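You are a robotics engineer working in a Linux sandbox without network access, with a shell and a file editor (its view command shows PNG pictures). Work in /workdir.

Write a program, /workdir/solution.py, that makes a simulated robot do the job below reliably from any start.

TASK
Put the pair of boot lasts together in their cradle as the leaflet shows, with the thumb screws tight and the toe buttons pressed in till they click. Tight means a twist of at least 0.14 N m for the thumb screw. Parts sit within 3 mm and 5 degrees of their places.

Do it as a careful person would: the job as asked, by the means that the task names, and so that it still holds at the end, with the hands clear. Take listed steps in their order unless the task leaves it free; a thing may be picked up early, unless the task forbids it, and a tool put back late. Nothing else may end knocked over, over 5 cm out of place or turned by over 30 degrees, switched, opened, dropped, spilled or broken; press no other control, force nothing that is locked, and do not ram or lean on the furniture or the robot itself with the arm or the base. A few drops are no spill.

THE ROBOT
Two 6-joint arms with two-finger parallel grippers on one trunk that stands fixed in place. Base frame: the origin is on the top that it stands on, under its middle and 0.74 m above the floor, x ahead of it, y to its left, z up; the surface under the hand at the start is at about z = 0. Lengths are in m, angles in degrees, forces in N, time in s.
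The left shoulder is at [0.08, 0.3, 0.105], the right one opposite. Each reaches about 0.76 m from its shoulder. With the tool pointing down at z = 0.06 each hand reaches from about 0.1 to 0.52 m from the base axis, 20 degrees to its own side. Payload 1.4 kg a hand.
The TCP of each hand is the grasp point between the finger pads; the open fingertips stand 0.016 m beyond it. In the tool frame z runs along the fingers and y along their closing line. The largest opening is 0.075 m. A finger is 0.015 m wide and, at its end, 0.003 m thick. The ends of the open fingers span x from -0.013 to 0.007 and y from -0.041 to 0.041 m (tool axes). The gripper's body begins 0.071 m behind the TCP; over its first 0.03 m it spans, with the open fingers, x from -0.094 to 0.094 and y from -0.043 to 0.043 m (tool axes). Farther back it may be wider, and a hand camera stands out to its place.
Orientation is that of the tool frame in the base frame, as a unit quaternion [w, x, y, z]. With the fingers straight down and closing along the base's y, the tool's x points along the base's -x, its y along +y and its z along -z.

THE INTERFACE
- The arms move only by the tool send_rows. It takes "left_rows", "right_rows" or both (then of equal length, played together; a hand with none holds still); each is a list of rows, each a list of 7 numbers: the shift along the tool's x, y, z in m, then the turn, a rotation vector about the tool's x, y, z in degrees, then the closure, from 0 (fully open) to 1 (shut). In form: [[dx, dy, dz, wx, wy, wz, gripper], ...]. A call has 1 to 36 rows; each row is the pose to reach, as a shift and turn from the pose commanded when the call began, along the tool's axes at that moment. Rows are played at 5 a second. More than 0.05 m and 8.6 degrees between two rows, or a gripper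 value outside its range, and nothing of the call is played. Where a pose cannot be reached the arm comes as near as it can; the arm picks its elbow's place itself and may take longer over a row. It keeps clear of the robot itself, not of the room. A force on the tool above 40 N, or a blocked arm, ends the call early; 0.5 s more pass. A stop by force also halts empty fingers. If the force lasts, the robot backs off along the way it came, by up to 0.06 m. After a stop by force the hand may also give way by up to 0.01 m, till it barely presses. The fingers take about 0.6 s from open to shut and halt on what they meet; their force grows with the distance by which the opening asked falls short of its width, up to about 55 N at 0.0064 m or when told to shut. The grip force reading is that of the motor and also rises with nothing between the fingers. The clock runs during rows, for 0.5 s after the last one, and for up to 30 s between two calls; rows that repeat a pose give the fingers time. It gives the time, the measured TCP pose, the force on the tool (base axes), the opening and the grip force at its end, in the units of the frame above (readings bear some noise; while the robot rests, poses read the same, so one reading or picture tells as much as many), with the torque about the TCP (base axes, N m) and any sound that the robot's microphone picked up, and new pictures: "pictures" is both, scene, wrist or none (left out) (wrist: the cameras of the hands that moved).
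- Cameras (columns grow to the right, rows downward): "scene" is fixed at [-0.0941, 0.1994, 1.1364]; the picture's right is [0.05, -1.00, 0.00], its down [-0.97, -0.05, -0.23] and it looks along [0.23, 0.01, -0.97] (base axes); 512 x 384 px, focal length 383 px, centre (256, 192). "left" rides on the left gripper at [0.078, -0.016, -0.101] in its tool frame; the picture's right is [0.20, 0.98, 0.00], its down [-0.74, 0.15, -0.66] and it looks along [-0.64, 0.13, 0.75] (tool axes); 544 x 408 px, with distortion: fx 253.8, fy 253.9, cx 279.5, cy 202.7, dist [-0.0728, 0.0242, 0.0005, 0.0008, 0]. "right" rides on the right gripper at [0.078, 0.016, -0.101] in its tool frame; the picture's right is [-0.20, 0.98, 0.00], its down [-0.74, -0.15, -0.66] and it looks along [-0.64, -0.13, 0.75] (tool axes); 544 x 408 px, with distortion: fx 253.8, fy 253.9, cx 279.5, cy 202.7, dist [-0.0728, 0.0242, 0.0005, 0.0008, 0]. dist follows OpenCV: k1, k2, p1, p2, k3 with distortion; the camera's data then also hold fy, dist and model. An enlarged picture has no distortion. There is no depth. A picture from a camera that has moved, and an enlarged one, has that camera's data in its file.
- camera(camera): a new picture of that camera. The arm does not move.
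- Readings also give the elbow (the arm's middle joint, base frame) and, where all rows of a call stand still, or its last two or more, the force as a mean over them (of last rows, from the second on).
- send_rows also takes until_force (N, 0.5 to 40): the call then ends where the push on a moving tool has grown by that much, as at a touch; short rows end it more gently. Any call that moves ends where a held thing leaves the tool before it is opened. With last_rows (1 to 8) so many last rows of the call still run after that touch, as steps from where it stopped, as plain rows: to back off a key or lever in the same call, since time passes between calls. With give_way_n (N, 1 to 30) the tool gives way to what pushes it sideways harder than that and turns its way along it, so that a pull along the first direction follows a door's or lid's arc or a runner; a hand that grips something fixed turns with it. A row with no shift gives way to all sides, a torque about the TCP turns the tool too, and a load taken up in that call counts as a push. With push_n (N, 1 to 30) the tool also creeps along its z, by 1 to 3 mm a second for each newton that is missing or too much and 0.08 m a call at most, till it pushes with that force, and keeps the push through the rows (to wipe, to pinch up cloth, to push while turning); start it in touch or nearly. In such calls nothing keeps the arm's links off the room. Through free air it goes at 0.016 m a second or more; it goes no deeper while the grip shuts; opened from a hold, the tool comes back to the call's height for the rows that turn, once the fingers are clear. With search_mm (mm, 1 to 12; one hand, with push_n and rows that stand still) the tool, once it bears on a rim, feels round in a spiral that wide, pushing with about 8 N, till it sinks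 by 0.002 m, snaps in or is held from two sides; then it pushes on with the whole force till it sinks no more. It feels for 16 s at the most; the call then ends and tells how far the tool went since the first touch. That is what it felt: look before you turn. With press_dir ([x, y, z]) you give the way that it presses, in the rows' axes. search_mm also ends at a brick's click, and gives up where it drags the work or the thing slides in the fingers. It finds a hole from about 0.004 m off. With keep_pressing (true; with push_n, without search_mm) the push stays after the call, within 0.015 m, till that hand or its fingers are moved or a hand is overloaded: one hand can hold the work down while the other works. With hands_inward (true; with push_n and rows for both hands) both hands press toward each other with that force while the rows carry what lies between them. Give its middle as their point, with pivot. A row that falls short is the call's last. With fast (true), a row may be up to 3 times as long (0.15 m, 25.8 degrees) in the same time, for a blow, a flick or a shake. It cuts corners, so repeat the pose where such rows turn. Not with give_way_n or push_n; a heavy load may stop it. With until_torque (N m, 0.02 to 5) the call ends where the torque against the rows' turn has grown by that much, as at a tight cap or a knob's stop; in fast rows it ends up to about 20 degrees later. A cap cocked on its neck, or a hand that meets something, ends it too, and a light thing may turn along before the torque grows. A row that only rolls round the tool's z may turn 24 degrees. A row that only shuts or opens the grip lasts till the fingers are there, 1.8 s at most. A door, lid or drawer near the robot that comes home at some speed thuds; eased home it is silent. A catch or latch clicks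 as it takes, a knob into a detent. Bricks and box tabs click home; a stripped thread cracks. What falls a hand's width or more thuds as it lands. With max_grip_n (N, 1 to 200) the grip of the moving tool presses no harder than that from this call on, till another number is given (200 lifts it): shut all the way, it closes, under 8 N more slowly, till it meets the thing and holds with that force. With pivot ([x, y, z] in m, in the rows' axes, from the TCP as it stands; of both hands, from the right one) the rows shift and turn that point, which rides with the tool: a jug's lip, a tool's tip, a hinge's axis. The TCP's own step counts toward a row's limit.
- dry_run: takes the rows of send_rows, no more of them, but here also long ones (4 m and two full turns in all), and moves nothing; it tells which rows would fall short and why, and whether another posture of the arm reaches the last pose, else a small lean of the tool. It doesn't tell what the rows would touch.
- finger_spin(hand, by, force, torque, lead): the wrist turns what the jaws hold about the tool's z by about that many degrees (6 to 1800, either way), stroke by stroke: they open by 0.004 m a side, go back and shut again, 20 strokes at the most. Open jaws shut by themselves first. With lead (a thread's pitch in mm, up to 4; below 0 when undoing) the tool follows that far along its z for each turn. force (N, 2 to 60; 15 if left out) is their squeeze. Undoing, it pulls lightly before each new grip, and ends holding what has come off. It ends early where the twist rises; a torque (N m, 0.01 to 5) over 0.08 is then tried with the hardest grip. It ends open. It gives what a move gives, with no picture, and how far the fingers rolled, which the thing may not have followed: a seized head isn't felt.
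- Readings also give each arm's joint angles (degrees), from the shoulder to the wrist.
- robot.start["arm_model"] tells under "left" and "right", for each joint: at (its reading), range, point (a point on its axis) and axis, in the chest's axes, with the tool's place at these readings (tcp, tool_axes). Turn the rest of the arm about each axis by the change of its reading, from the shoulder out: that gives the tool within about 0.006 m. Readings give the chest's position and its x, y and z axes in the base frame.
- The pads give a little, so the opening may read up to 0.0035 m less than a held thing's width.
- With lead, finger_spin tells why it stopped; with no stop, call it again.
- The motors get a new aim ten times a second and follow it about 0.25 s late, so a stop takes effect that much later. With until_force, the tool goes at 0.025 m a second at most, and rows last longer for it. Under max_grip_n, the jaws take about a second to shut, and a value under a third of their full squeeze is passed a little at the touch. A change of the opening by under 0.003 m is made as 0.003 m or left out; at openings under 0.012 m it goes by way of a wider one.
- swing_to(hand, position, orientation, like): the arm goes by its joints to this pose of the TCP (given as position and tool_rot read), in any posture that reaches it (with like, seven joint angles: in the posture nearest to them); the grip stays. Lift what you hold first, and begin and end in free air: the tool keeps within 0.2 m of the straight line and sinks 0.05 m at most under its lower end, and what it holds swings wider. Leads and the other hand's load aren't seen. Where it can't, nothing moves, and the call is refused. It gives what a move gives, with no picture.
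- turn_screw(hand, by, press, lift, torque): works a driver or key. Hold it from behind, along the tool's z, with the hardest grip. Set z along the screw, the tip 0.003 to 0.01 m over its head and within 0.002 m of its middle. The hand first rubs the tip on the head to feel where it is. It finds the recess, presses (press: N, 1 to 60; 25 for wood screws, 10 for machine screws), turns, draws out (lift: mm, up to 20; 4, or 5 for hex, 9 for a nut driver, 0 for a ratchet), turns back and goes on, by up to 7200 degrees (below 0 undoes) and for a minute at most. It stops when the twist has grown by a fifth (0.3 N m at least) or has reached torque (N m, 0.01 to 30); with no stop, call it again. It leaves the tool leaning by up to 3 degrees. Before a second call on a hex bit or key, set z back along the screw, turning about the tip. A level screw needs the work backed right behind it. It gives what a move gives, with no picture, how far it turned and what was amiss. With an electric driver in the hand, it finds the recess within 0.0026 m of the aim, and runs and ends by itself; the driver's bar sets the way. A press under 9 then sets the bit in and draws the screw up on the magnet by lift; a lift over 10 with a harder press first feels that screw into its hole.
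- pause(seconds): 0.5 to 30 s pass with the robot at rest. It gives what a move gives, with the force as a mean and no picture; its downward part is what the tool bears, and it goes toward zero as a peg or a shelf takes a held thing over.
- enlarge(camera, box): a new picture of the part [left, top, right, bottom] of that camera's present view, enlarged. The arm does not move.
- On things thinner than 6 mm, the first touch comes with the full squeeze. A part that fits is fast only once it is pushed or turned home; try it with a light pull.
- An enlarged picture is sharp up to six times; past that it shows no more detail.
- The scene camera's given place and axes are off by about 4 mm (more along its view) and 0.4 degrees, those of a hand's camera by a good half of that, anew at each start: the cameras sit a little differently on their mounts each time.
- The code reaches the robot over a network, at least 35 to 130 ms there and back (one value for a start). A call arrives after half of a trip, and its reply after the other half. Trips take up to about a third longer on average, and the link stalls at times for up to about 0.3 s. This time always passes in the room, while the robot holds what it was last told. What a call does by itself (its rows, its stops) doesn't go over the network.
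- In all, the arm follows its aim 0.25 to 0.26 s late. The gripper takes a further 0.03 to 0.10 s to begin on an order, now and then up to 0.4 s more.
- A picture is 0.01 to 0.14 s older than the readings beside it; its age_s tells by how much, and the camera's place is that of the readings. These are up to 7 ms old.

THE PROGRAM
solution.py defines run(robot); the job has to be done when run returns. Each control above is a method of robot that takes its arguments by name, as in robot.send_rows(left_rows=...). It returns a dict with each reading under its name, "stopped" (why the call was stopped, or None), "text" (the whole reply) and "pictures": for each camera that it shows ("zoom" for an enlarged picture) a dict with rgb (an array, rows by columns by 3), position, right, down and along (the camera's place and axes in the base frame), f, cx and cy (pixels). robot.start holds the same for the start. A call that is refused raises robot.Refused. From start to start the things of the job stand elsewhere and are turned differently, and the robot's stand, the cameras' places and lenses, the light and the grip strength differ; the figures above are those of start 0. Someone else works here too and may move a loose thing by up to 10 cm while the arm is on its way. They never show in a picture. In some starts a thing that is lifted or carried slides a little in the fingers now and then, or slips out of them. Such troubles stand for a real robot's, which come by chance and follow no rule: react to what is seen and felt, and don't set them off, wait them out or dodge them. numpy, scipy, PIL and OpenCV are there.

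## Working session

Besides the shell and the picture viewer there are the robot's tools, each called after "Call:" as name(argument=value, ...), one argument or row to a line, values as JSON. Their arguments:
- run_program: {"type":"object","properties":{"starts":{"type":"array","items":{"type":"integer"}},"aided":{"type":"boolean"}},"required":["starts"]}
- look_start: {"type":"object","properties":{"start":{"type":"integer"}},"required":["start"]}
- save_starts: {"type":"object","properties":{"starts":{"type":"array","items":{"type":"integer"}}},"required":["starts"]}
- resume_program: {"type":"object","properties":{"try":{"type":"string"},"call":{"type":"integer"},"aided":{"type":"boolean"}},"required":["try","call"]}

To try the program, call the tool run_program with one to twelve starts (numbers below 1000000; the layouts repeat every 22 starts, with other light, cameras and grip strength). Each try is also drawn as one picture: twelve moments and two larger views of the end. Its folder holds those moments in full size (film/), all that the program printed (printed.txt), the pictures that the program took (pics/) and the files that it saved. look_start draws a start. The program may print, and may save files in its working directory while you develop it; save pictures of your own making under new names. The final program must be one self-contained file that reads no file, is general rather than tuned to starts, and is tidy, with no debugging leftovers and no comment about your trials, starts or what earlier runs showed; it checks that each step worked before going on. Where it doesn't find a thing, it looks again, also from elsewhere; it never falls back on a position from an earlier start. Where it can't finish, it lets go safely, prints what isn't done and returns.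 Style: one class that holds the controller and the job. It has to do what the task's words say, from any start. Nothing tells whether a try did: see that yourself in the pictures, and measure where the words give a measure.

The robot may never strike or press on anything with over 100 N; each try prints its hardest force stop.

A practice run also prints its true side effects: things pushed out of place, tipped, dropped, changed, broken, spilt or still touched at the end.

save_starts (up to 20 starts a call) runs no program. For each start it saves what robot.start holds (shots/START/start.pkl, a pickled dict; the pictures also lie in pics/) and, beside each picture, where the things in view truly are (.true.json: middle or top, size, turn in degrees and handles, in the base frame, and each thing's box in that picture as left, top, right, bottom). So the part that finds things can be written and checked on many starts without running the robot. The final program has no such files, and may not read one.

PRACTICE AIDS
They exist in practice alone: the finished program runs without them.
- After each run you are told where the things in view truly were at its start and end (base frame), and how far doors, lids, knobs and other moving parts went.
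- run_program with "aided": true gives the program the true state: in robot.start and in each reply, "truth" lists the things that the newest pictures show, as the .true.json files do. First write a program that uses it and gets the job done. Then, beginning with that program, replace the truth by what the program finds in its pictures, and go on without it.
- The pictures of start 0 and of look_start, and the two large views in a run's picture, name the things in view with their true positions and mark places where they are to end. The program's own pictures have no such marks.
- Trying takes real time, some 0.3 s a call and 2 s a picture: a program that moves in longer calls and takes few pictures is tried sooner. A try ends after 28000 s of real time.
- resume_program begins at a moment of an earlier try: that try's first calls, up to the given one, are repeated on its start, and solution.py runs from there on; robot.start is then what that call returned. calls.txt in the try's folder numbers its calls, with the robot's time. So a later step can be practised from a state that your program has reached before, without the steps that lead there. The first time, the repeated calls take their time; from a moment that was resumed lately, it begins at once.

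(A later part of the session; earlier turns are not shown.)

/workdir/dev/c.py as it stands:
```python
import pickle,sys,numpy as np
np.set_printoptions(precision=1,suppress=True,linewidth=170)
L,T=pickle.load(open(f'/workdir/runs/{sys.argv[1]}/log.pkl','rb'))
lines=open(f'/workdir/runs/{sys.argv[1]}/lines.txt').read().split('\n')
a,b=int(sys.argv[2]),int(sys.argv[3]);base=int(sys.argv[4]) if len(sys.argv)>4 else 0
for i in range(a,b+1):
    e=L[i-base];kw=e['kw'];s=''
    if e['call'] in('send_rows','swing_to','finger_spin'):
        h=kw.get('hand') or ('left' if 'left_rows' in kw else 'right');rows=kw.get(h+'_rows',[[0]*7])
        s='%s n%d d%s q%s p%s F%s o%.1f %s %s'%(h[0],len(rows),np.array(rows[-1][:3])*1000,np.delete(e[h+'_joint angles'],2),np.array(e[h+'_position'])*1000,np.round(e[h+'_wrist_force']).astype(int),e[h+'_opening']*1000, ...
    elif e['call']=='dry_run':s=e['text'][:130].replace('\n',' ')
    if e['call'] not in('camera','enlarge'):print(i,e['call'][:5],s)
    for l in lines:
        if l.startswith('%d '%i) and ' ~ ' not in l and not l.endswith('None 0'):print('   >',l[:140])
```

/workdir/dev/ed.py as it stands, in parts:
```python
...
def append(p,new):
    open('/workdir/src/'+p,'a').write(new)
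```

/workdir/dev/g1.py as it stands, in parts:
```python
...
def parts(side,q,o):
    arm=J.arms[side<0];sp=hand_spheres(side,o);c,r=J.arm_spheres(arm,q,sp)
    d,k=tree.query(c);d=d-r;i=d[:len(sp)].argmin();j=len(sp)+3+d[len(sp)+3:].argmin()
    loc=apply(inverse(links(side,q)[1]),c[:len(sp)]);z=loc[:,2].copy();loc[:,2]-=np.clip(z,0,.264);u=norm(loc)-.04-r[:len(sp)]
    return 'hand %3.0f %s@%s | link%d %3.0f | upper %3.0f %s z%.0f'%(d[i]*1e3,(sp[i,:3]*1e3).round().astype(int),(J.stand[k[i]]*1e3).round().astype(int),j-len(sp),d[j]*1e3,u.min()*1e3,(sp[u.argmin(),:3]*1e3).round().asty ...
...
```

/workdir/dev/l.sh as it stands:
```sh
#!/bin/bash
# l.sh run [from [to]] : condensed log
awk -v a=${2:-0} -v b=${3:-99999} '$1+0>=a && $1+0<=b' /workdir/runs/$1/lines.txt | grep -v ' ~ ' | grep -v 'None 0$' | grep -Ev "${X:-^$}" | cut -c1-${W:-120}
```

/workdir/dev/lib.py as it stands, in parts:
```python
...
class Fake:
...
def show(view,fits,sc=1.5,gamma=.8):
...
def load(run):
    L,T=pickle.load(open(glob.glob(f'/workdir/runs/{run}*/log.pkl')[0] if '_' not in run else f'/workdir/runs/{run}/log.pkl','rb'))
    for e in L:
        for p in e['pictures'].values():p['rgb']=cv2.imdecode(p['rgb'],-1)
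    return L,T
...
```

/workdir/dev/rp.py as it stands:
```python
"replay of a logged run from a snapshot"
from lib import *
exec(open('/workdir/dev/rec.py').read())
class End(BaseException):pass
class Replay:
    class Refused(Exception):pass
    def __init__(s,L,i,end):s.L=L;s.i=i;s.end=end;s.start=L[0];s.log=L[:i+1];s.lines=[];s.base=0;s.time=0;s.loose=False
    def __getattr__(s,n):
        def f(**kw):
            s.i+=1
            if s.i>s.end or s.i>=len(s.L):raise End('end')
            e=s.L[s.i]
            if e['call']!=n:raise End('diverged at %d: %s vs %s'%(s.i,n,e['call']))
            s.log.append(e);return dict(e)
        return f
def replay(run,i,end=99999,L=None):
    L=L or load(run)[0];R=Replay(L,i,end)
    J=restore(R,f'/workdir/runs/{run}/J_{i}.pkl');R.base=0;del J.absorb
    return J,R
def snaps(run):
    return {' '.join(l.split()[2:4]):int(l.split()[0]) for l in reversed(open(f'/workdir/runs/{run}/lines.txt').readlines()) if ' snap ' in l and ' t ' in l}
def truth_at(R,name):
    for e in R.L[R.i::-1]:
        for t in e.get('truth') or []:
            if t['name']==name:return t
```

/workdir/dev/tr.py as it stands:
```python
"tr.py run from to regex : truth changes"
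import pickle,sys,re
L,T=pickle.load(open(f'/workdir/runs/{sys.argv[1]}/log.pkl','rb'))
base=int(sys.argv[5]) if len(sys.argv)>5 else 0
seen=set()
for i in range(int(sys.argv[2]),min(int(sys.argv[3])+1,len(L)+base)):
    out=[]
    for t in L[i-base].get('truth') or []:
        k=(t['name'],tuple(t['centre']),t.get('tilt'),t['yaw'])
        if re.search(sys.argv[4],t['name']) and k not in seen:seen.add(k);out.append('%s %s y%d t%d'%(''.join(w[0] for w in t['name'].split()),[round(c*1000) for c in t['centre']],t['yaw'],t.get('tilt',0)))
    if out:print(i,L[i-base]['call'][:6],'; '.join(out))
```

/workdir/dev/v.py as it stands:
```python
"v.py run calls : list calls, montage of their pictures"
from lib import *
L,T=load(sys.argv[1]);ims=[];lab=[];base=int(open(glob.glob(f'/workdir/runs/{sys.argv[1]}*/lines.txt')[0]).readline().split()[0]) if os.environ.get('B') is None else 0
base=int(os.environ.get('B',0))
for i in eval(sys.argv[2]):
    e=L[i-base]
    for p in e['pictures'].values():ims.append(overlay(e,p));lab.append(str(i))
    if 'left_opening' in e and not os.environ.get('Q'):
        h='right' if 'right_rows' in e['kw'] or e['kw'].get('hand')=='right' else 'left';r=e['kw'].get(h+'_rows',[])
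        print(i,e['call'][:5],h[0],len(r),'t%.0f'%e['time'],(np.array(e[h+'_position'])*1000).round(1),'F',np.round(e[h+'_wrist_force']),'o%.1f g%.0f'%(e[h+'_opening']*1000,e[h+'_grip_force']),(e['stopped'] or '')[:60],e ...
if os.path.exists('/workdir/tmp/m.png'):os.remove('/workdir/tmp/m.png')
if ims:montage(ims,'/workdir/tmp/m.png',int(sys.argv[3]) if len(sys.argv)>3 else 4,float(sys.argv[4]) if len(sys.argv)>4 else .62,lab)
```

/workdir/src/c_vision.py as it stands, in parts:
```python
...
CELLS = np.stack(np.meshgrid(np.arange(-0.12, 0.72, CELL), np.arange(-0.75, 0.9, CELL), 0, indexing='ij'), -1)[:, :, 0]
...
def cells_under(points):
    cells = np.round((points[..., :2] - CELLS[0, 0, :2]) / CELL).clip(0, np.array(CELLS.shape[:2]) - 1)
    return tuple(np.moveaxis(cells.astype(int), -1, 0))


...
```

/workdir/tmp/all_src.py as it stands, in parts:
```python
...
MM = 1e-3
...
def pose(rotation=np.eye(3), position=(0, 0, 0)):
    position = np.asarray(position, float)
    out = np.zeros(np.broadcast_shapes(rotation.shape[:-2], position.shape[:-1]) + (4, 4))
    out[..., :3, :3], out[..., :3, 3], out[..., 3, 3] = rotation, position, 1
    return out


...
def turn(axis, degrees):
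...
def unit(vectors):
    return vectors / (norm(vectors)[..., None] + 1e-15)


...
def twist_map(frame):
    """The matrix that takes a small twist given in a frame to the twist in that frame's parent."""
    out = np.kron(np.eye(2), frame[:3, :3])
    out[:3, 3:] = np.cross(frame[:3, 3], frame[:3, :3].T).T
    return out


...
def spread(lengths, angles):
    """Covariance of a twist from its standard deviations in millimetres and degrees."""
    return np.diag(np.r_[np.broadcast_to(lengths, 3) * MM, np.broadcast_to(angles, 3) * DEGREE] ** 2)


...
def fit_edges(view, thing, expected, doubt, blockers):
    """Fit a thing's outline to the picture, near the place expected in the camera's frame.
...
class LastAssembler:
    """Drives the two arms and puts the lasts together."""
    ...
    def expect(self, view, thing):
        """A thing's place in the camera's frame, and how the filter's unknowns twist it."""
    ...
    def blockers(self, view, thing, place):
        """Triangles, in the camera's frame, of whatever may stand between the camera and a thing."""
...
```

```bash
cd /workdir/dev; cat > bz.py <<'EOF'
from rp import *
L0=load('033_start10')[0][:1]
J0=LastAssembler(Fake(L0[0]));shapes=[(p.shape,p.holds) for p in J0.parts];cs=J0.cradle.shape
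def case(f):
    D,view,close,idx,st,th=pickle.load(open(f,'rb'))
    J=LastAssembler.__new__(LastAssembler);J.__dict__.update(D);J.cradle.shape=cs
    for p,h in zip(J.parts,shapes):p.shape,p.holds=h
    return J,view,close,J.parts[idx],st,th
EOF
cat > t30.py <<'EOF'
from bz import *
res=[]
for f in sorted(glob.glob('/workdir/tmp/bz/*.pkl')):
    J,view,close,part,st,th=case(f)
    if st[0]!='enlarged':continue
    place,effect=J.expect(close,part);own=twist_map(place)
    doubt=1.5*effect@J.doubt@effect.T+own@spread(1,(5,5,.01))@own.T
    bl=J.blockers(close,part,place)
    fits=[fit_edges(close,part,place@fl,doubt,bl) for fl in (np.eye(4),turn(X,180))]
    sc=[(ft.matched-.3).sum()/np.sqrt(ft.count) if ft else -9 for ft in fits]
    stem=[ft.matched[ft.points[:,2]<-7*MM].mean() if ft and (ft.points[:,2]<-7*MM).sum()>5 else np.nan for ft in fits]
    ang=np.degrees(np.arccos(-place[:3,2]@unit(place[:3,3])))
    print(f[-16:-4],st[2][:8],'ang %3d'%ang,'share',[round(float(ft.share),2) if ft else 0 for ft in fits],'score %.1f %.1f'%tuple(sc),'stem %.2f %.2f'%tuple(stem),'d %.1f'%(sc[0]-sc[1]))
EOF
python3 t30.py > ../tmp/a.txt; wc -l ../tmp/a.txt; sort -k14 -g -t' ' ../tmp/a.txt | awk '{print $NF, $0}' | sort -g | head -45 | cut -d' ' -f2-; awk '{print $NF}' ../tmp/a.txt | sort -g | awk '{a[NR]=$1} END{for(i=1;i<=10;i++)printf "%s ",a[int(NR*i/10)]}'
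```

```text
191 ../tmp/a.txt
start17_0746 check_se ang  28 share [0.7, 0.83] score 3.8 10.8 stem nan 0.65 d -7.0
start17_0724 check_se ang  20 share [0.48, 0.68] score 2.3 8.0 stem nan 0.60 d -5.7
start17_0732 approach ang  28 share [0.7, 0.79] score 5.9 10.2 stem nan 0.62 d -4.3
start17_0753 approach ang  28 share [0.74, 0.81] score 6.5 10.8 stem nan 0.61 d -4.3
start17_0771 approach ang  29 share [0.74, 0.81] score 6.3 10.4 stem nan 0.59 d -4.2
start17_0774 approach ang  28 share [0.76, 0.81] score 6.8 10.8 stem nan 0.62 d -4.1
start17_0788 check_se ang  30 share [0.5, 0.65] score 2.8 7.0 stem nan 0.50 d -4.1
start17_0750 approach ang  29 share [0.74, 0.8] score 6.3 10.2 stem nan 0.61 d -4.0
start17_0729 approach ang  29 share [0.7, 0.78] score 5.8 9.7 stem nan 0.62 d -3.9
start17_0715 aim ang  12 share [0.65, 0.77] score 5.6 9.1 stem nan 0.77 d -3.5
start17_0792 approach ang  27 share [0.58, 0.64] score 4.0 7.2 stem nan 0.51 d -3.2
start17_0767 check_se ang  30 share [0.79, 0.8] score 7.0 10.1 stem nan 0.62 d -3.1
start17_0795 approach ang  29 share [0.57, 0.62] score 4.0 6.7 stem nan 0.48 d -2.7
start17_0694 approach ang  15 share [0.72, 0.76] score 8.4 10.7 stem nan 0.59 d -2.3
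start17_0709 aim ang  11 share [0.71, 0.77] score 6.7 8.9 stem nan 0.74 d -2.2
start17_0704 aim ang  11 share [0.65, 0.7] score 5.6 7.6 stem nan 0.70 d -2.0
start17_0714 aim ang  11 share [0.73, 0.77] score 7.0 8.9 stem nan 0.73 d -1.9
start16_0661 check_se ang  21 share [0.44, 0.54] score 2.4 4.2 stem nan 0.29 d -1.7
start17_0691 approach ang  17 share [0.76, 0.77] score 8.4 9.8 stem nan 0.58 d -1.4
start13_0870 check_se ang  26 share [0.48, 0.56] score 3.6 4.6 stem 0.24 0.39 d -1.0
start22_0703 approach ang  24 share [0.46, 0.52] score 3.2 4.1 stem 0.57 0.32 d -0.9
start25_0724 approach ang  25 share [0.88, 0.78] score 8.4 9.3 stem nan 0.37 d -0.9
start13_0910 approach ang  26 share [0.92, 0.81] score 9.1 9.9 stem nan 0.45 d -0.8
start26_1182 aim ang  92 share [0.65, 0.93] score 4.5 5.3 stem 0.34 nan d -0.8
start13_0921 check_se ang  27 share [0.92, 0.8] score 8.9 9.7 stem nan 0.47 d -0.7
start17_0700 carry_ou ang  12 share [0.61, 0.61] score 5.0 5.7 stem nan 0.65 d -0.7
start26_1208 approach ang  26 share [0.89, 0.76] score 8.6 9.2 stem nan 0.36 d -0.7
start26_1219 check_se ang  26 share [0.89, 0.77] score 8.6 9.3 stem nan 0.37 d -0.7
start30_1093 approach ang  24 share [0.92, 0.76] score 8.9 9.7 stem nan 0.33 d -0.7
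start16_0590 carry_ou ang 137 share [0.61, 0.67] score 6.1 6.6 stem 0.59 0.47 d -0.5
start17_0822 approach ang  66 share [0.36, 0.36] score 0.8 1.3 stem nan 0.17 d -0.5
start22_0753 approach ang  25 share [0.91, 0.79] score 9.1 9.5 stem nan 0.41 d -0.5
start22_0756 approach ang  28 share [0.92, 0.8] score 9.3 9.7 stem nan 0.43 d -0.4
start22_0766 check_se ang  26 share [0.92, 0.79] score 9.2 9.6 stem nan 0.42 d -0.4
start25_0727 approach ang  29 share [0.88, 0.77] score 7.5 7.7 stem nan 0.16 d -0.2
start30_1096 approach ang  28 share [0.86, 0.73] score 7.3 7.5 stem nan 0.17 d -0.2
start30_1104 check_se ang  25 share [0.9, 0.75] score 8.8 9.0 stem nan 0.36 d -0.2
start13_0821 approach ang  14 share [0.82, 0.76] score 10.3 10.4 stem nan 0.60 d -0.1
start17_0814 check_se ang  40 share [0.48, 0.48] score 3.1 3.2 stem nan 0.56 d -0.1
start26_1211 approach ang  28 share [0.87, 0.75] score 7.8 7.9 stem nan 0.19 d -0.1
start13_0913 approach ang  29 share [0.94, 0.8] score 9.3 9.3 stem nan 0.43 d -0.0
start16_0728 approach ang  25 share [0.83, 0.69] score 7.6 7.6 stem nan 0.34 d 0.0
start30_0819 check_se ang  27 share [0, 0] score -9.0 -9.0 stem nan nan d 0.0
start16_0656 check_se ang  26 share [0.48, 0.47] score 3.5 3.4 stem nan 0.44 d 0.1
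start25_0735 check_se ang  26 share [0.89, 0.73] score 8.7 8.6 stem nan 0.38 d 0.1
-1.4 -0.1 0.8 1.4 2.1 2.7 3.8 4.3 5.2 7.0 
```

```bash
cd /workdir/dev; cat > t30.py <<'EOF'
from bz import *
res=[];ims=[]
for f in sorted(glob.glob('/workdir/tmp/bz/*.pkl')):
    J,view,close,part,st,th=case(f)
    if st[0]!='enlarged':continue
    place,effect=J.expect(close,part);own=twist_map(place)
    doubt=1.5*effect@J.doubt@effect.T+own@spread(1,(5,5,.01))@own.T
    bl=J.blockers(close,part,place)
    fits=[fit_edges(close,part,place@fl,doubt,bl) for fl in (np.eye(4),turn(X,180))]
    if not all(fits):continue
    ang=np.degrees(np.arccos(-place[:3,2]@unit(place[:3,3])))
    def sh(ft,w):return ft.matched[w].sum()/(w.sum()+8)
    ends=[max(sh(ft,ft.points[:,2]>5.5*MM),sh(ft,ft.points[:,2]<-12.5*MM)) for ft in fits]
    tops=[sh(ft,ft.points[:,2]>5.5*MM) for ft in fits];tips=[sh(ft,ft.points[:,2]<-12.5*MM) for ft in fits]
    wrong='start17' in f and int(f[-8:-4])<830
    d=fits[0].share-fits[1].share
    res.append((wrong,ang,d,tops[0],tops[1],tips[0],tips[1],f[-11:-4],st[2][:8],show(close,fits[:1],.4),show(close,fits[1:],.4)))
pickle.dump(res,open('/workdir/tmp/res.pkl','wb'))
for r in sorted(res,key=lambda r:(r[0],r[2]))[:25]+[r for r in res if r[0]]:print(r[0],r[7],r[8],'ang %d dshare %.2f top %.2f %.2f tip %.2f %.2f'%r[1:7])
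EOF
python3 t30.py
```

```text
False 26_1182 aim ang 92 dshare -0.29 top 0.00 0.85 tip 0.11 0.00
False 16_0661 check_se ang 21 dshare -0.09 top 0.45 0.00 tip 0.00 0.21
False 13_0870 check_se ang 26 dshare -0.08 top 0.52 0.00 tip 0.00 0.34
False 22_0703 approach ang 24 dshare -0.06 top 0.54 0.00 tip 0.00 0.29
False 16_0590 carry_ou ang 137 dshare -0.06 top 0.00 0.53 tip 0.44 0.00
False 16_0594 set_down ang 137 dshare -0.00 top 0.00 0.49 tip 0.26 0.00
False 16_0656 check_se ang 26 dshare 0.01 top 0.47 0.00 tip 0.00 0.33
False 16_0582 approach ang 128 dshare 0.01 top 0.49 0.57 tip 0.34 0.01
False 16_0601 set_down ang 128 dshare 0.01 top 0.58 0.50 tip 0.15 0.00
False 26_1192 aim ang 93 dshare 0.01 top 0.48 0.56 tip 0.58 0.01
False 16_0585 approach ang 133 dshare 0.02 top 0.00 0.48 tip 0.30 0.01
False 26_0963 approach ang 119 dshare 0.03 top 0.30 0.39 tip 0.34 0.04
False 26_1158 set_down ang 172 dshare 0.04 top 0.00 0.58 tip 0.51 0.00
False 13_0821 approach ang 14 dshare 0.06 top 0.84 0.00 tip 0.00 0.49
False 13_0883 carry_ou ang 12 dshare 0.07 top 0.84 0.00 tip 0.00 0.49
False 13_0878 approach ang 16 dshare 0.07 top 0.85 0.00 tip 0.00 0.55
False 26_1144 approach ang 173 dshare 0.09 top 0.00 0.36 tip 0.33 0.00
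False 30_0814 check_se ang 32 dshare 0.09 top 0.43 0.00 tip 0.00 0.36
False 13_0875 approach ang 19 dshare 0.10 top 0.85 0.00 tip 0.00 0.48
False 26_0960 approach ang 115 dshare 0.10 top 0.70 0.37 tip 0.44 0.01
False 25_0724 approach ang 25 dshare 0.11 top 0.74 0.00 tip 0.00 0.22
False 13_0818 approach ang 21 dshare 0.11 top 0.89 0.00 tip 0.00 0.43
False 13_0859 approach ang 26 dshare 0.11 top 0.81 0.00 tip 0.00 0.37
False 26_1219 check_se ang 26 dshare 0.11 top 0.74 0.00 tip 0.00 0.23
False 10_0723 approach ang 59 dshare 0.11 top 0.58 0.18 tip 0.12 0.05
True 17_0691 approach ang 17 dshare -0.01 top 0.59 0.00 tip 0.00 0.45
True 17_0694 approach ang 15 dshare -0.04 top 0.61 0.00 tip 0.00 0.52
True 17_0700 carry_ou ang 12 dshare 0.01 top 0.58 0.00 tip 0.00 0.51
True 17_0704 aim ang 11 dshare -0.05 top 0.53 0.00 tip 0.00 0.57
True 17_0709 aim ang 11 dshare -0.06 top 0.54 0.00 tip 0.00 0.57
True 17_0714 aim ang 11 dshare -0.04 top 0.53 0.00 tip 0.00 0.59
True 17_0715 aim ang 12 dshare -0.12 top 0.45 0.00 tip 0.00 0.60
True 17_0724 check_se ang 20 dshare -0.20 top 0.48 0.00 tip 0.00 0.49
True 17_0729 approach ang 29 dshare -0.08 top 0.59 0.00 tip 0.00 0.54
True 17_0732 approach ang 28 dshare -0.09 top 0.60 0.00 tip 0.00 0.56
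True 17_0746 check_se ang 28 dshare -0.12 top 0.62 0.00 tip 0.00 0.51
True 17_0750 approach ang 29 dshare -0.06 top 0.59 0.00 tip 0.00 0.55
True 17_0753 approach ang 28 dshare -0.07 top 0.60 0.00 tip 0.00 0.55
True 17_0767 check_se ang 30 dshare -0.01 top 0.69 0.00 tip 0.00 0.48
True 17_0771 approach ang 29 dshare -0.08 top 0.58 0.00 tip 0.00 0.51
True 17_0774 approach ang 28 dshare -0.05 top 0.60 0.00 tip 0.00 0.54
True 17_0788 check_se ang 30 dshare -0.15 top 0.44 0.00 tip 0.00 0.38
True 17_0792 approach ang 27 dshare -0.06 top 0.51 0.00 tip 0.00 0.37
True 17_0795 approach ang 29 dshare -0.05 top 0.49 0.00 tip 0.00 0.31
True 17_0809 check_se ang 53 dshare 0.32 top 0.38 0.44 tip 0.00 0.01
True 17_0814 check_se ang 40 dshare 0.00 top 0.36 0.00 tip 0.00 0.50
True 17_0819 approach ang 61 dshare 0.24 top 0.50 0.00 tip 0.00 0.06
True 17_0822 approach ang 66 dshare -0.01 top 0.41 0.27 tip 0.00 0.07
```

```bash
cd /workdir/dev; python3 - <<'EOF'
import pickle,cv2,numpy as np
res=pickle.load(open('/workdir/tmp/res.pkl','rb'))
want=['26_1182','16_0661','13_0870','22_0703','16_0590','16_0582','17_0691','26_1192']
ims=[]
for w in want:
    r=[r for r in res if r[7]==w][0];ims+=[cv2.putText(r[9].copy(),w,(3,15),0,.5,(255,255,255)),r[10]]
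cv2.imwrite('/workdir/tmp/m2.png',cv2.resize(np.vstack([np.hstack(ims[i:i+4]) for i in range(0,16,4)]),None,fx=1.4,fy=1.4))
EOF
Q=1 python3 v.py 033_start17 '[25,26,690,691]' 4 0.6; X='reg |snap' W=150 ./l.sh 033_start26 940 | head -70
```

```text
942 aim right thimble True 1.5 (cc lh rh rs lt rt)
946 stage (0 0 28) [-1.5 0.2 28.1 -0.5 0.2 -135.0]
947 stage (0 0 19) [-1.5 -0.1 19.4 -0.5 0.2 -135.0]
948 stage (0 0 10) [-1.2 -0.4 10.5 -0.4 0.0 -135.0]
953 seated? right thimble [0.0 0.1 0.4 -0.8 2.2 -0.0]
953 DONE right thimble
955 move left button (right 8.6 90 24 0)
967 closed left button 0 [0.0044 0.0001 0.0006 -0.0027 -0.0005 -0.0011]
977 left button None [0.21 -0.14 0.01] 0.71 2
977 move left button (right 7.4 None 24 0)
986 touch (7.8 -3.3 18.4)
988 move left button (right 8.6 90 24 0)
997 touch (-1.7 -0.4 13)
999 move left button (right 8.7 90 24 0)
1009 touch (-2.9 1.8 12.4)
1011 move left button (right 9 90 24 0)
1021 touch (-1.1 -0.2 14.3)
1023 move left button (right 9.2 90 24 0)
1033 touch (-5.9 1.7 14)
1035 move left button (right 9.6 90 24 0)
1044 touch (-4.7 0.7 11.5)
1046 move left button (right 9.7 90 24 0)
1057 closed left button 0.012 [0.0050 -0.0004 -0.0005 0.0049 0.0097 -0.0018]
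1060 in hand [5.3 -0.2 -2.4 0.1 2.3 -0.1]
1073 move left button (left 4.2 None 24 0)
1084 closed left button 0.0124 [-0.0004 0.0003 -0.0004 -0.0035 0.0027 0.0007]
1087 in hand [-0.76 0.23 -0.74 -0.09 -0.29 0.04]
1091 aim left button True 16.3 (cc lf rf li lb rb)
1096 aim left button True 1.4 (cc lf rf li lb)
1100 aim left button True 0.7 (cc lf rf li lb)
1104 stage (0 0 -1.5) [-0.2 0.0 1.6 -0.7 -0.1 -165.0]
1109 lean [6.8 -1.0 2.6 2.9 2.0 1.1 1.7 2.3 -1.2 -0.1 0.5 3.3 1.6]
1111 seated? left button [-0.26 0.75 0.08 -0.73 -0.07 -0.28]
1111 over left button left 0.251
1125 lean [6.0 1.3 3.5 2.2 -0.8 0.4 0.9 -0.1 1.3 -1.4 -0.7 1.9 3.3]
1127 seated? left button [0.96 0.46 -0.49 0.28 0.33 -0.06]
1127 DONE left button
1139 move right button (left 18.6 112 19.5 0)
1151 closed right button 0.0124 [-0.0001 0.0003 0.0016 -0.0012 0.0028 -0.0015]
1154 in hand [-0.3 -0.0 1.7 -0.2 0.1 -0.1]
1165 right button None [0.19 0.49 0.01] 0.63 5
1165 move right button (left 6.5 None 24 0)
1175 closed right button 0.0124 [0.0008 -0.0004 0.0002 0.0038 0.0041 0.0012]
1178 in hand [0.86 -0.03 0.40 0.04 -0.18 0.07]
1182 aim right button True 18.6 (cc rh lf rf li rb)
1187 aim right button True 1.6 (cc li ri rb)
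1192 aim right button True 0.7 (cc li ri rb)
1193 stage (0 0 -1.5) [-2.8 1.8 1.2 -8.9 2.3 149.8]
1195 hemmed 0.016
1201 lean [6.6 -1.9 -1.8 -3.3 -2.2 -2.0 -0.8 -0.9 -2.0 -2.0 -1.1 -2.1 2.2]
1203 seated? right button [-0.11 -0.25 0.03 0.30 -0.10 -0.01]
1203 over right button left 0.237
1217 lean [8.6 6.3 5.7 5.0 4.5 1.3 2.8 2.7 2.5 3.1 3.4 4.1 1.7]
1219 seated? right button [0.41 0.07 -0.20 0.12 0.13 -0.07]
1219 DONE right button
1228 review left fore [-1.03 -0.48 0.51]
1228 review right fore [-0.02 1.04 0.29]
```

View /workdir/tmp/m2.png

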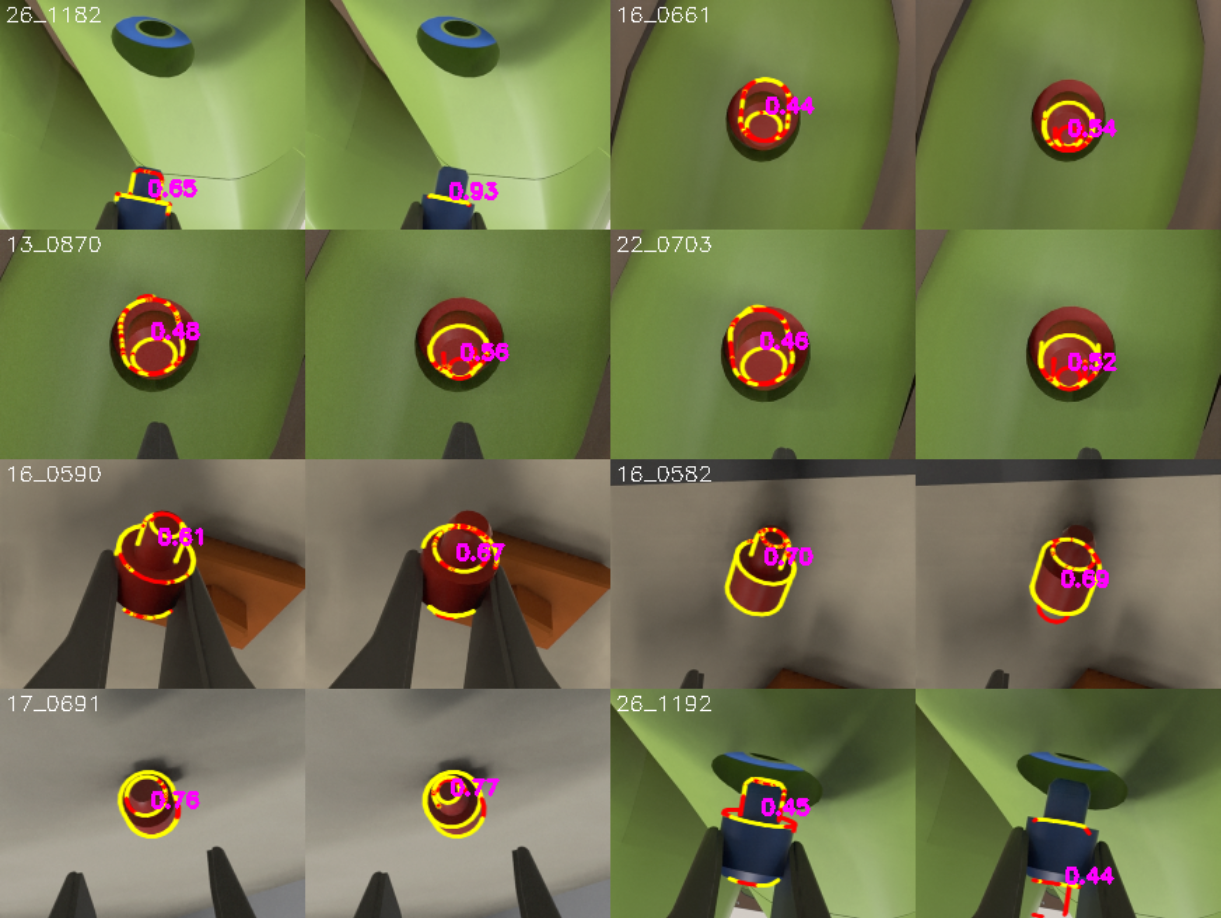

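View /workdir/tmp/m.png

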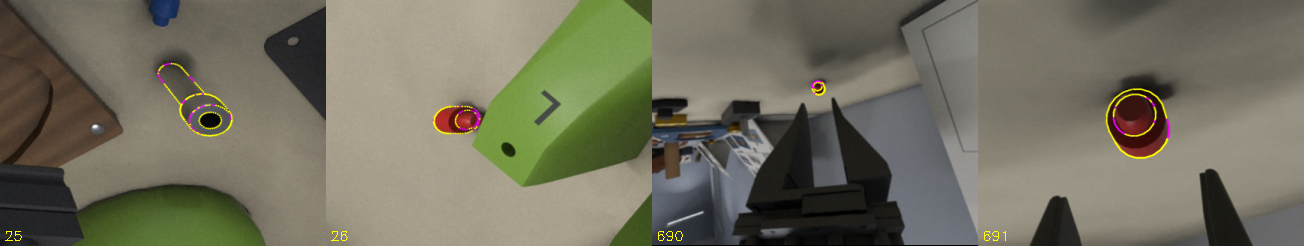

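```bash
cd /workdir/dev; python3 tr.py 033_start26 950 1062 'red toe|tread' | cut -c1-250 | head -30; python3 c.py 033_start26 957 1000 | cut -c1-130 | grep -v dry_r; Q=1 python3 v.py 033_start26 '[959,960,962,963,976,977,981,982,984,985,995,996]' 4 0.6; grep -h pushed ../runs/03[03]*/lines.txt | grep -v 'pushed 8' | awk '{print $3,$4,$7}' | tr '\n' ' '
```

```text
950 send_r btb [386, -151, 10] y-101 t0; otb [300, -150, 10] y-43 t0
955 send_r btb [301, -235, 10] y-97 t0
957 send_r btb [214, -136, 10] y-125 t0; btb [215, -236, 10] y-56 t0
959 camera rtb [217, -110, 7] y79 t90
967 send_r rtb [212, -121, 7] y-102 t90; btb [215, -150, 10] y-103 t0
968 send_r rtb [207, -132, 7] y-109 t90; btb [214, -157, 10] y-95 t0
986 send_r rtb [206, -132, 7] y-110 t90; btb [213, -157, 10] y-95 t0
1019 send_r btb [214, -157, 10] y-95 t1
1022 swing_ btb [215, -156, 10] y-95 t1
1023 send_r btb [215, -157, 10] y-95 t0
1031 send_r btb [215, -156, 10] y-95 t0
1032 send_r btb [216, -156, 10] y-95 t1
1033 send_r btb [216, -157, 10] y-95 t1
1034 swing_ btb [217, -157, 10] y-95 t0
1043 send_r btb [217, -157, 10] y-95 t1
1044 send_r btb [218, -157, 10] y-95 t1
1045 swing_ btb [218, -157, 10] y-95 t0
1054 send_r btb [220, -157, 10] y-95 t0
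1055 send_r btb [221, -157, 10] y-95 t0
1057 send_r rtb [209, -134, 7] y-137 t89; btb [226, -165, 10] y-84 t0
1058 send_r rtb [213, -132, 44] y-122 t90
1059 camera rtb [213, -132, 44] y-121 t90
1062 send_r rtb [405, -28, 47] y-60 t87
957 send_ r n12 d[352.8  93.5  86.3] q[ 39.8   2.6 116.2  62.4  89.2  54.9] p[ 223.8 -113.6   63.9] F[0 0 0] o0.0  
958 send_ r n3 d[0. 0. 0.] q[ 39.7   2.8 116.2  62.4  89.1  55.2] p[ 223.7 -113.5   63.3] F[0 0 0] o24.0  
961 send_ r n5 d[-2.8 -0.6 23.2] q[ 39.7   4.2 120.1  56.9  89.1  54.7] p[ 224.1 -113.7   40.8] F[-2 -1  1] o24.0  
964 send_ r n5 d[-1.3  0.5 18.9] q[ 39.7   5.4 122.2  53.5  89.1  54.7] p[ 224.3 -113.1   26.7] F[-1  0  4] o24.0  
965 send_ r n2 d[-1.  -0.3  2.9] q[ 39.7   5.2 122.5  53.1  89.1  54.6] p[ 224.3 -113.1   26.6] F[1 0 9] o24.0  
966 send_ r n2 d[-0.3  0.1  2.6] q[ 39.7   5.2 122.5  53.1  89.1  54.6] p[ 224.3 -113.1   26.4] F[ 1  0 10] o24.0  
967 send_ r n3 d[0. 0. 0.] q[ 39.7   6.  123.9  50.5  88.7  54.2] p[ 224.6 -112.2   17.7] F[0 1 0] o0.0  
   > 967 closed left button 0 [0.0044 0.0001 0.0006 -0.0027 -0.0005 -0.0011]
968 send_ r n3 d[0. 0. 0.] q[ 39.6   6.  123.9  50.5  88.7  54.1] p[ 224.9 -112.3   17.6] F[-1  0  1] o24.0  
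969 send_ r n6 d[ -3.1   1.5 -42.1] q[ 38.9   3.  118.1  58.8  88.7  53.5] p[ 229.3 -113.1   53.9] F[0 0 0] o24.0  
970 send_ r n3 d[0. 0. 0.] q[ 38.8   3.  118.   59.   88.6  53.5] p[ 229.5 -113.5   54.4] F[0 1 0] o0.0  
972 send_ r n10 d[ 20.1   2.9 -51.1] q[ 23.2   4.2 115.9  72.7  59.8  62.9] p[ 213.8 -106.4  108.6] F[0 0 1] o0.0  
975 send_ r n9 d[  93.2  -16.1 -105.5] q[ 43.5 -28.5 103.8  73.2  85.1  69.1] p[ 186.  -105.   247.2] F[0 0 1] o0.0  
   > 977 left button None [0.21 -0.14 0.01] 0.71 2
   > 977 move left button (right 7.4 None 24 0)
979 send_ r n9 d[ -42.8 -110.3  159.9] q[ 23.   15.1 110.1  72.7  74.3  44.5] p[ 237.1 -143.6   62.5] F[0 1 0] o0.0  
980 send_ r n3 d[0. 0. 0.] q[ 22.8  15.4 110.1  72.7  74.1  44.2] p[ 237.3 -143.9   61.7] F[0 0 0] o24.0  
983 send_ r n6 d[ 0.4 -1.1 27.8] q[ 24.9  16.5 114.   67.7  74.7  43.2] p[ 227.6 -141.6   39.7] F[1 1 3] o24.0  
986 send_ r n5 d[ 1.5  2.4 20.7] q[ 24.7  15.2 115.7  65.8  74.1  44.1] p[ 227.3 -140.5   38.1] F[ 8 -3 18] o24.0  
   > 986 touch (7.8 -3.3 18.4)
987 swing r n1 d[0 0 0] q[ 24.4  14.8 115.6  66.3  74.1  43.6] p[ 227.2 -142.4   40.2] F[2 1 2] o24.0  
988 send_ r n6 d[ -0.8  -3.1 -49.7] q[ 21.8  13.5 107.1  76.9  75.4  40.8] p[ 240.7 -152.3   81.4] F[0 0 0] o24.0  
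   > 988 move left button (right 8.6 90 24 0)
990 send_ r n6 d[23.6  2.8 29.6] q[ 36.6  -4.  122.7  62.2  89.5  58. ] p[ 211.9 -138.9   64. ] F[ 0 -2 -1] o24.0  
993 send_ r n5 d[-0.4  2.8 24.5] q[ 36.5  -2.2 126.4  56.9  89.1  59.4] p[ 212.3 -137.1   41.5] F[0 0 0] o24.0  
996 send_ r n5 d[-2.8 -0.  19.9] q[ 36.2  -1.1 128.3  54.3  88.6  59.4] p[ 210.9 -137.4   30. ] F[0 0 6] o24.0  
997 send_ r n3 d[-1.8  0.5  5. ] q[ 36.2  -1.3 128.7  53.8  88.5  59.1] p[ 210.9 -137.7   29. ] F[-2  0 13] o24.0  
   > 997 touch (-1.7 -0.4 13)
998 swing r n1 d[0 0 0] q[ 36.1  -1.4 128.7  53.9  88.3  58.9] p[ 210.3 -137.6   29.7] F[0 1 4] o24.0  
999 send_ r n6 d[ -2.3  -0.2 -47.6] q[ 35.4  -4.3 121.6  63.3  88.5  58.2] p[ 214.9 -138.5   70.3] F[ 0  0 -1] o24.0  
   > 999 move left button (right 8.7 90 24 0)
14 snap 67.0] 14 snap 67.8] 14 snap 64.0] 14 snap 65.9] 14 snap 66.1] 14 snap 66.1] 14 snap 64.9] 14 snap 64.9] 14 snap 65.9] 14 snap 65.6] 14 snap 65.9] 14 snap 66.1] 14 snap 65.2] 14 snap 64.7] 14 None 72.1] 19 None 71.6] 25 None 70.9] 14 None 71.7] 19 None 71.2] 25 None 71.1] 14 None 71.9] 19 None 71.1] 25 None 70.8] 14 None 71.9] 19 None 71.6] 25 None 70.7] 14 snap 64.3] 14 snap 65.5] 14 snap 65.2] 14 snap 65.5] 14 snap 65.5] 14 snap 65.4] 14 snap 65.9] 14 snap 65.5] 
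```

View /workdir/tmp/m.png

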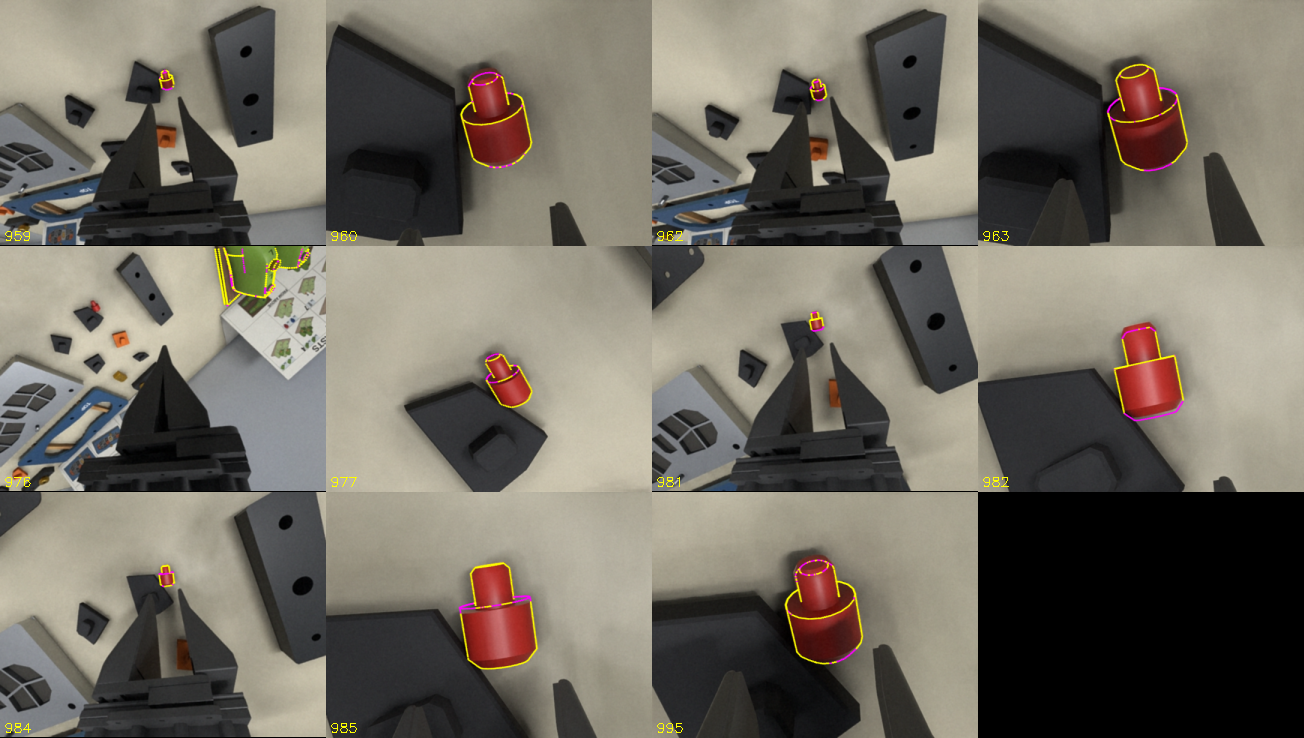

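```bash
cd /workdir/dev; python3 tr.py 033_start26 0 957 'red toe|black tread' | cut -c1-250 | grep -E 'rtb|\[2[01].?, -1' | head; grep -E 'left button' ../runs/033_start26/lines.txt | head -4; sed -n '/^CELL/,/^def /p;/^def footprint/,/^def /p;/^def seen_at/,/^def /p;/^def tint/,/^def outline/p' ../src/c_vision.py | head -120; cat > t31.py <<'EOF'
from rp import *
J,R=replay('033_start26',953)
p=J.parts[10].pose[:3,3];print(p)
i,j=cells_under(p[None]);i=int(i[0]);j=int(j[0])
h=np.logical_and.accumulate(~J.clear).sum(0)
print(CELLS[i,j-14:j+8,1].round(3))
for a in range(i-9,i+10):print('%.3f'%CELLS[a,0,0],' '.join(str(x) if x else '.' for x in h[a,j-14:j+8]))
EOF
python3 t31.py
```

```text
15 send_r btb [214, -136, 10] y-125 t0; btb [215, -236, 10] y-56 t0
16 camera rtb [217, -110, 7] y79 t90
17 left button None [0.23 -0.12 0.01] 0.61 2
955 move left button (right 8.6 90 24 0)
967 closed left button 0 [0.0044 0.0001 0.0006 -0.0027 -0.0005 -0.0011]
977 left button None [0.21 -0.14 0.01] 0.71 2
CELL = 8 * MM
CELLS = np.stack(np.meshgrid(np.arange(-0.12, 0.72, CELL), np.arange(-0.75, 0.9, CELL), 0, indexing='ij'), -1)[:, :, 0]
PLACES = CELLS[6:-10:3, ::3].reshape(-1, 3)
ROOM_LEVELS = np.array([2, 14, 26, 38, 50]) * MM
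BLOCK_LEVELS = np.array([8, 28, 55, 82]) * MM


def layers(heights):
def footprint(points):
    """The cells under these points and next to them."""
    mask = np.zeros(CELLS.shape[:2], np.uint8)
    mask[cells_under(points)] = 1
    return cv2.dilate(mask, np.ones((3, 3))) > 0


def make_view(picture):
def tint(view, name):
    """How well each pixel fits a material's colour, from 0 to 255; colours are judged against the table's."""
    if name not in view.tints:
        red, blue, light = np.moveaxis(shades(view) - np.float32(view.source.table), -1, 0)
        rules = {'table': lambda: ramp(np.hypot(red, 0.85 * blue), 0.06, 0.04) * ramp(light, -1.1, -0.9),
                 'green': lambda: ramp(red, -0.05, -0.15) * ramp(blue, -0.1, -0.3),
                 'brown': lambda: ramp(red, 0.05, 0.1) * ramp(red, 0.4, 0.3) * ramp(abs(blue + 0.08), 0.25, 0.17),
                 'red': lambda: ramp(red, 0.35, 0.5) * ramp(blue + 0.25 * red, -0.05, 0.1),
                 'blue': lambda: ramp(blue - red, 0.4, 0.6),
                 'brass': lambda: ramp(blue, -0.3, -0.55) * ramp(red, -0.02, 0.08) * ramp(red, 0.6, 0.45),
                 'pale': lambda: ramp(blue, -0.02, 0.04) * ramp(light, -0.5, -0.3),
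                 'grey': lambda: ramp(blue - red, 0.06, 0.12) * ramp(np.hypot(red, blue), 0.4, 0.3) * ramp(light, -1.3, -1),
                 'work': lambda: np.maximum(tint(view, 'green'), tint(view, 'brown')) / 255,
                 'steel': lambda: np.ones_like(red),
                 'hollow': lambda: ramp(cv2.morphologyEx(light, cv2.MORPH_BLACKHAT, np.ones((27, 27))), 0.45, 0.75)}
        view.tints[name] = np.round(255 * rules[name]()).astype(np.uint8)
    return view.tints[name]


def ground(view):
    """How well each pixel fits the table or the cradle."""
    return np.maximum(tint(view, 'table'), tint(view, 'brown'))


def silhouette(view, triangles):
    """The pixels that triangles in the camera's frame cover."""
    mask = np.zeros(view.size[::-1], np.uint8)
    for corners in np.round(project(view, triangles[triangles[..., 2].min(1) > 0.021])).astype(np.int32):
        cv2.fillConvexPoly(mask, corners, 255)
    return mask


def seen_at(view, image, points):
def seen_at(view, image, points):
    """Values from 0 to 1 that an image of the view has at points of the room; 0 outside it."""
    """Values from 0 to 1 that an image of the view has at points of the room; 0 outside it."""
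    pixels = project(view, apply(inverse(view.camera), points.reshape(-1, 3)))
    pixels = project(view, apply(inverse(view.camera), points.reshape(-1, 3)))
    columns, rows = np.round(pixels).clip(0, view.size - 1).astype(int).T
    columns, rows = np.round(pixels).clip(0, view.size - 1).astype(int).T
    return (in_picture(view, pixels, 1) * image[rows, columns] / np.float32(255)).reshape(points.shape[:-1])
    return (in_picture(view, pixels, 1) * image[rows, columns] / np.float32(255)).reshape(points.shape[:-1])




def at_height(view, pixel, height):
def at_height(view, pixel, height):
    """Where the ray through a pixel comes down to a height; far off if it doesn't."""
    ray = view.camera[:3, :3] @ np.r_[(pixel - view.centre) / view.focal, 1]
    return view.camera[:3, 3] + ray * (view.camera[2, 3] - height) / max(-ray[2], 0.01)


def best_matches(maps, weights, points, yaws):
    """Match a template, given by points with x, y and the number of a map, to maps of the table.

    Yields the places where it matches, best first; for each a list of scores and poses over the yaws, best first.
    """
    scores, half = [], int(norm(points[:, :2]).max() / CELL) + 2
    for yaw in yaws:
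        cells = np.round(points[:, :2] @ turn(Z, yaw)[:2, :2].T / CELL).astype(int) + half
        kernels = np.zeros((len(maps), 2 * half + 1, 2 * half + 1), np.float32)
        np.add.at(kernels, (points[:, 2].astype(int), *cells.T), weights)
        scores.append(sum(cv2.filter2D(layer, -1, kernel, borderType=cv2.BORDER_CONSTANT)
                          for layer, kernel in zip(maps, kernels) if kernel.any()))
    scores, cells = np.reshape(scores, (len(yaws), -1)), CELLS.reshape(-1, 3)
    for _ in range(4):
        distances = norm(cells - cells[scores.max(0).argmax()])
        near = np.flatnonzero(distances < 0.04)
        best = near[scores[:, near].argmax(1)]
        yield sorted([(row[i], shift(*cells[i]) @ turn(Z, yaw)) for row, i, yaw in zip(scores, best, yaws)],
                     key=lambda match: -match[0])
        scores[:, distances < 0.07] = -1


def block_template(shape):
    """Points within a block at each of BLOCK_LEVELS, and points just outside it, with their weights."""
    points, weights, step = [], [], CELL / 2
    places = grid(*[np.arange(-0.1, 0.1, step)] * 2)
    for level, height in enumerate(BLOCK_LEVELS):
        solid_there = shape.points[shape.points[:, 2] > height, :2]
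        distance = cKDTree(np.r_[solid_there, [[9, 9]]]).query(places)[0]
        below = cKDTree(shape.points[:, :2]).query(places)[0]
        inside, outside = distance < 2.5 * MM, (distance > 7 * MM) & (below < 0.015)
        points.append(np.c_[places, np.full(len(places), level)][inside | outside])
        weights.append(np.where(inside, 1, -0.5)[inside | outside])
    weights = np.concatenate(weights)
    return weights / weights.clip(0).sum(), np.concatenate(points)


def tangent_planes(view, patch, free):
    """Planes through the camera that touch a patch of the picture: normal, offset, and whether the patch ends freely."""
    pixels, directions = np.argwhere(patch)[:, ::-1], circle(0, 0, 0, 1, 16)[:, :2]
    ends = pixels[np.argmax(pixels @ directions.T, 0)]
    normals = unit(np.c_[directions, np.sum(directions * (view.centre - ends), 1) / view.focal]) @ view.camera[:3, :3].T
    return np.c_[normals, normals @ view.camera[:3, 3], free[ends[:, 1], ends[:, 0]] > 0]


def fit_planes(shape, planes, random):
    """Poses, best first, in which a shape touches the planes; it may pass those at which it isn't seen to end."""
    corners = shape.triangles.reshape(-1, 3)
    corners = corners[ConvexHull(corners).vertices]
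    normals, offsets, free = planes[:, :3], planes[:, 3], planes[:, 4] > 0
    turns = Rotation.from_quat(random.normal(size=(5000, 4))).as_matrix()[:, None]
[ 0.225 -0.116  0.007]
[-0.23  -0.222 -0.214 -0.206 -0.198 -0.19  -0.182 -0.174 -0.166 -0.158 -0.15  -0.142 -0.134 -0.126 -0.118 -0.11  -0.102 -0.094 -0.086 -0.078 -0.07  -0.062]
0.152 . . . . . . . . . . . . . . . . . . . . . .
0.160 . . . . . . . . . . . . . . . . . . . . . .
0.168 . . . . . . . . . . . . . . . . . . . . . .
0.176 . . . . . . . . . . . . . . . . . . . . . .
0.184 . . . . . . . . . . . . . . . . . . . . . .
0.192 . . . . . . . . . . . . . . . . . . . . . .
0.200 . . . . . . . . . . . 1 . . . . . . . . . 2
0.208 . . . . . . . . . . 1 1 . . . . . . . . . 2
0.216 2 . . . . . . . . 1 2 . . . . . . . . . . 2
0.224 3 . . . . . . . 1 2 2 . . . . . . . . . . 2
0.232 . . . . . . . . . 1 1 . . . . . . . . . . 2
0.240 . . . . . . . . . . 1 . . . . . . . . . . 2
0.248 . . . . . . . . . . . . . . . . . . . . . 2
0.256 . . . . . . . . . . . . . . . . . . . . . 2
0.264 . . . . . . . . . . . . . . . . . . . . . 2
0.272 . . . . . . . . . . . . . . . . . . . . . 2
0.280 . . . . . . . . . . . . . . . . . . . . . 2
0.288 . . . . . . . . 1 . . . . . . . . . . . 1 2
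0.296 2 . . . . . . 1 1 2 2 . . . . . . . . . 1 2
```

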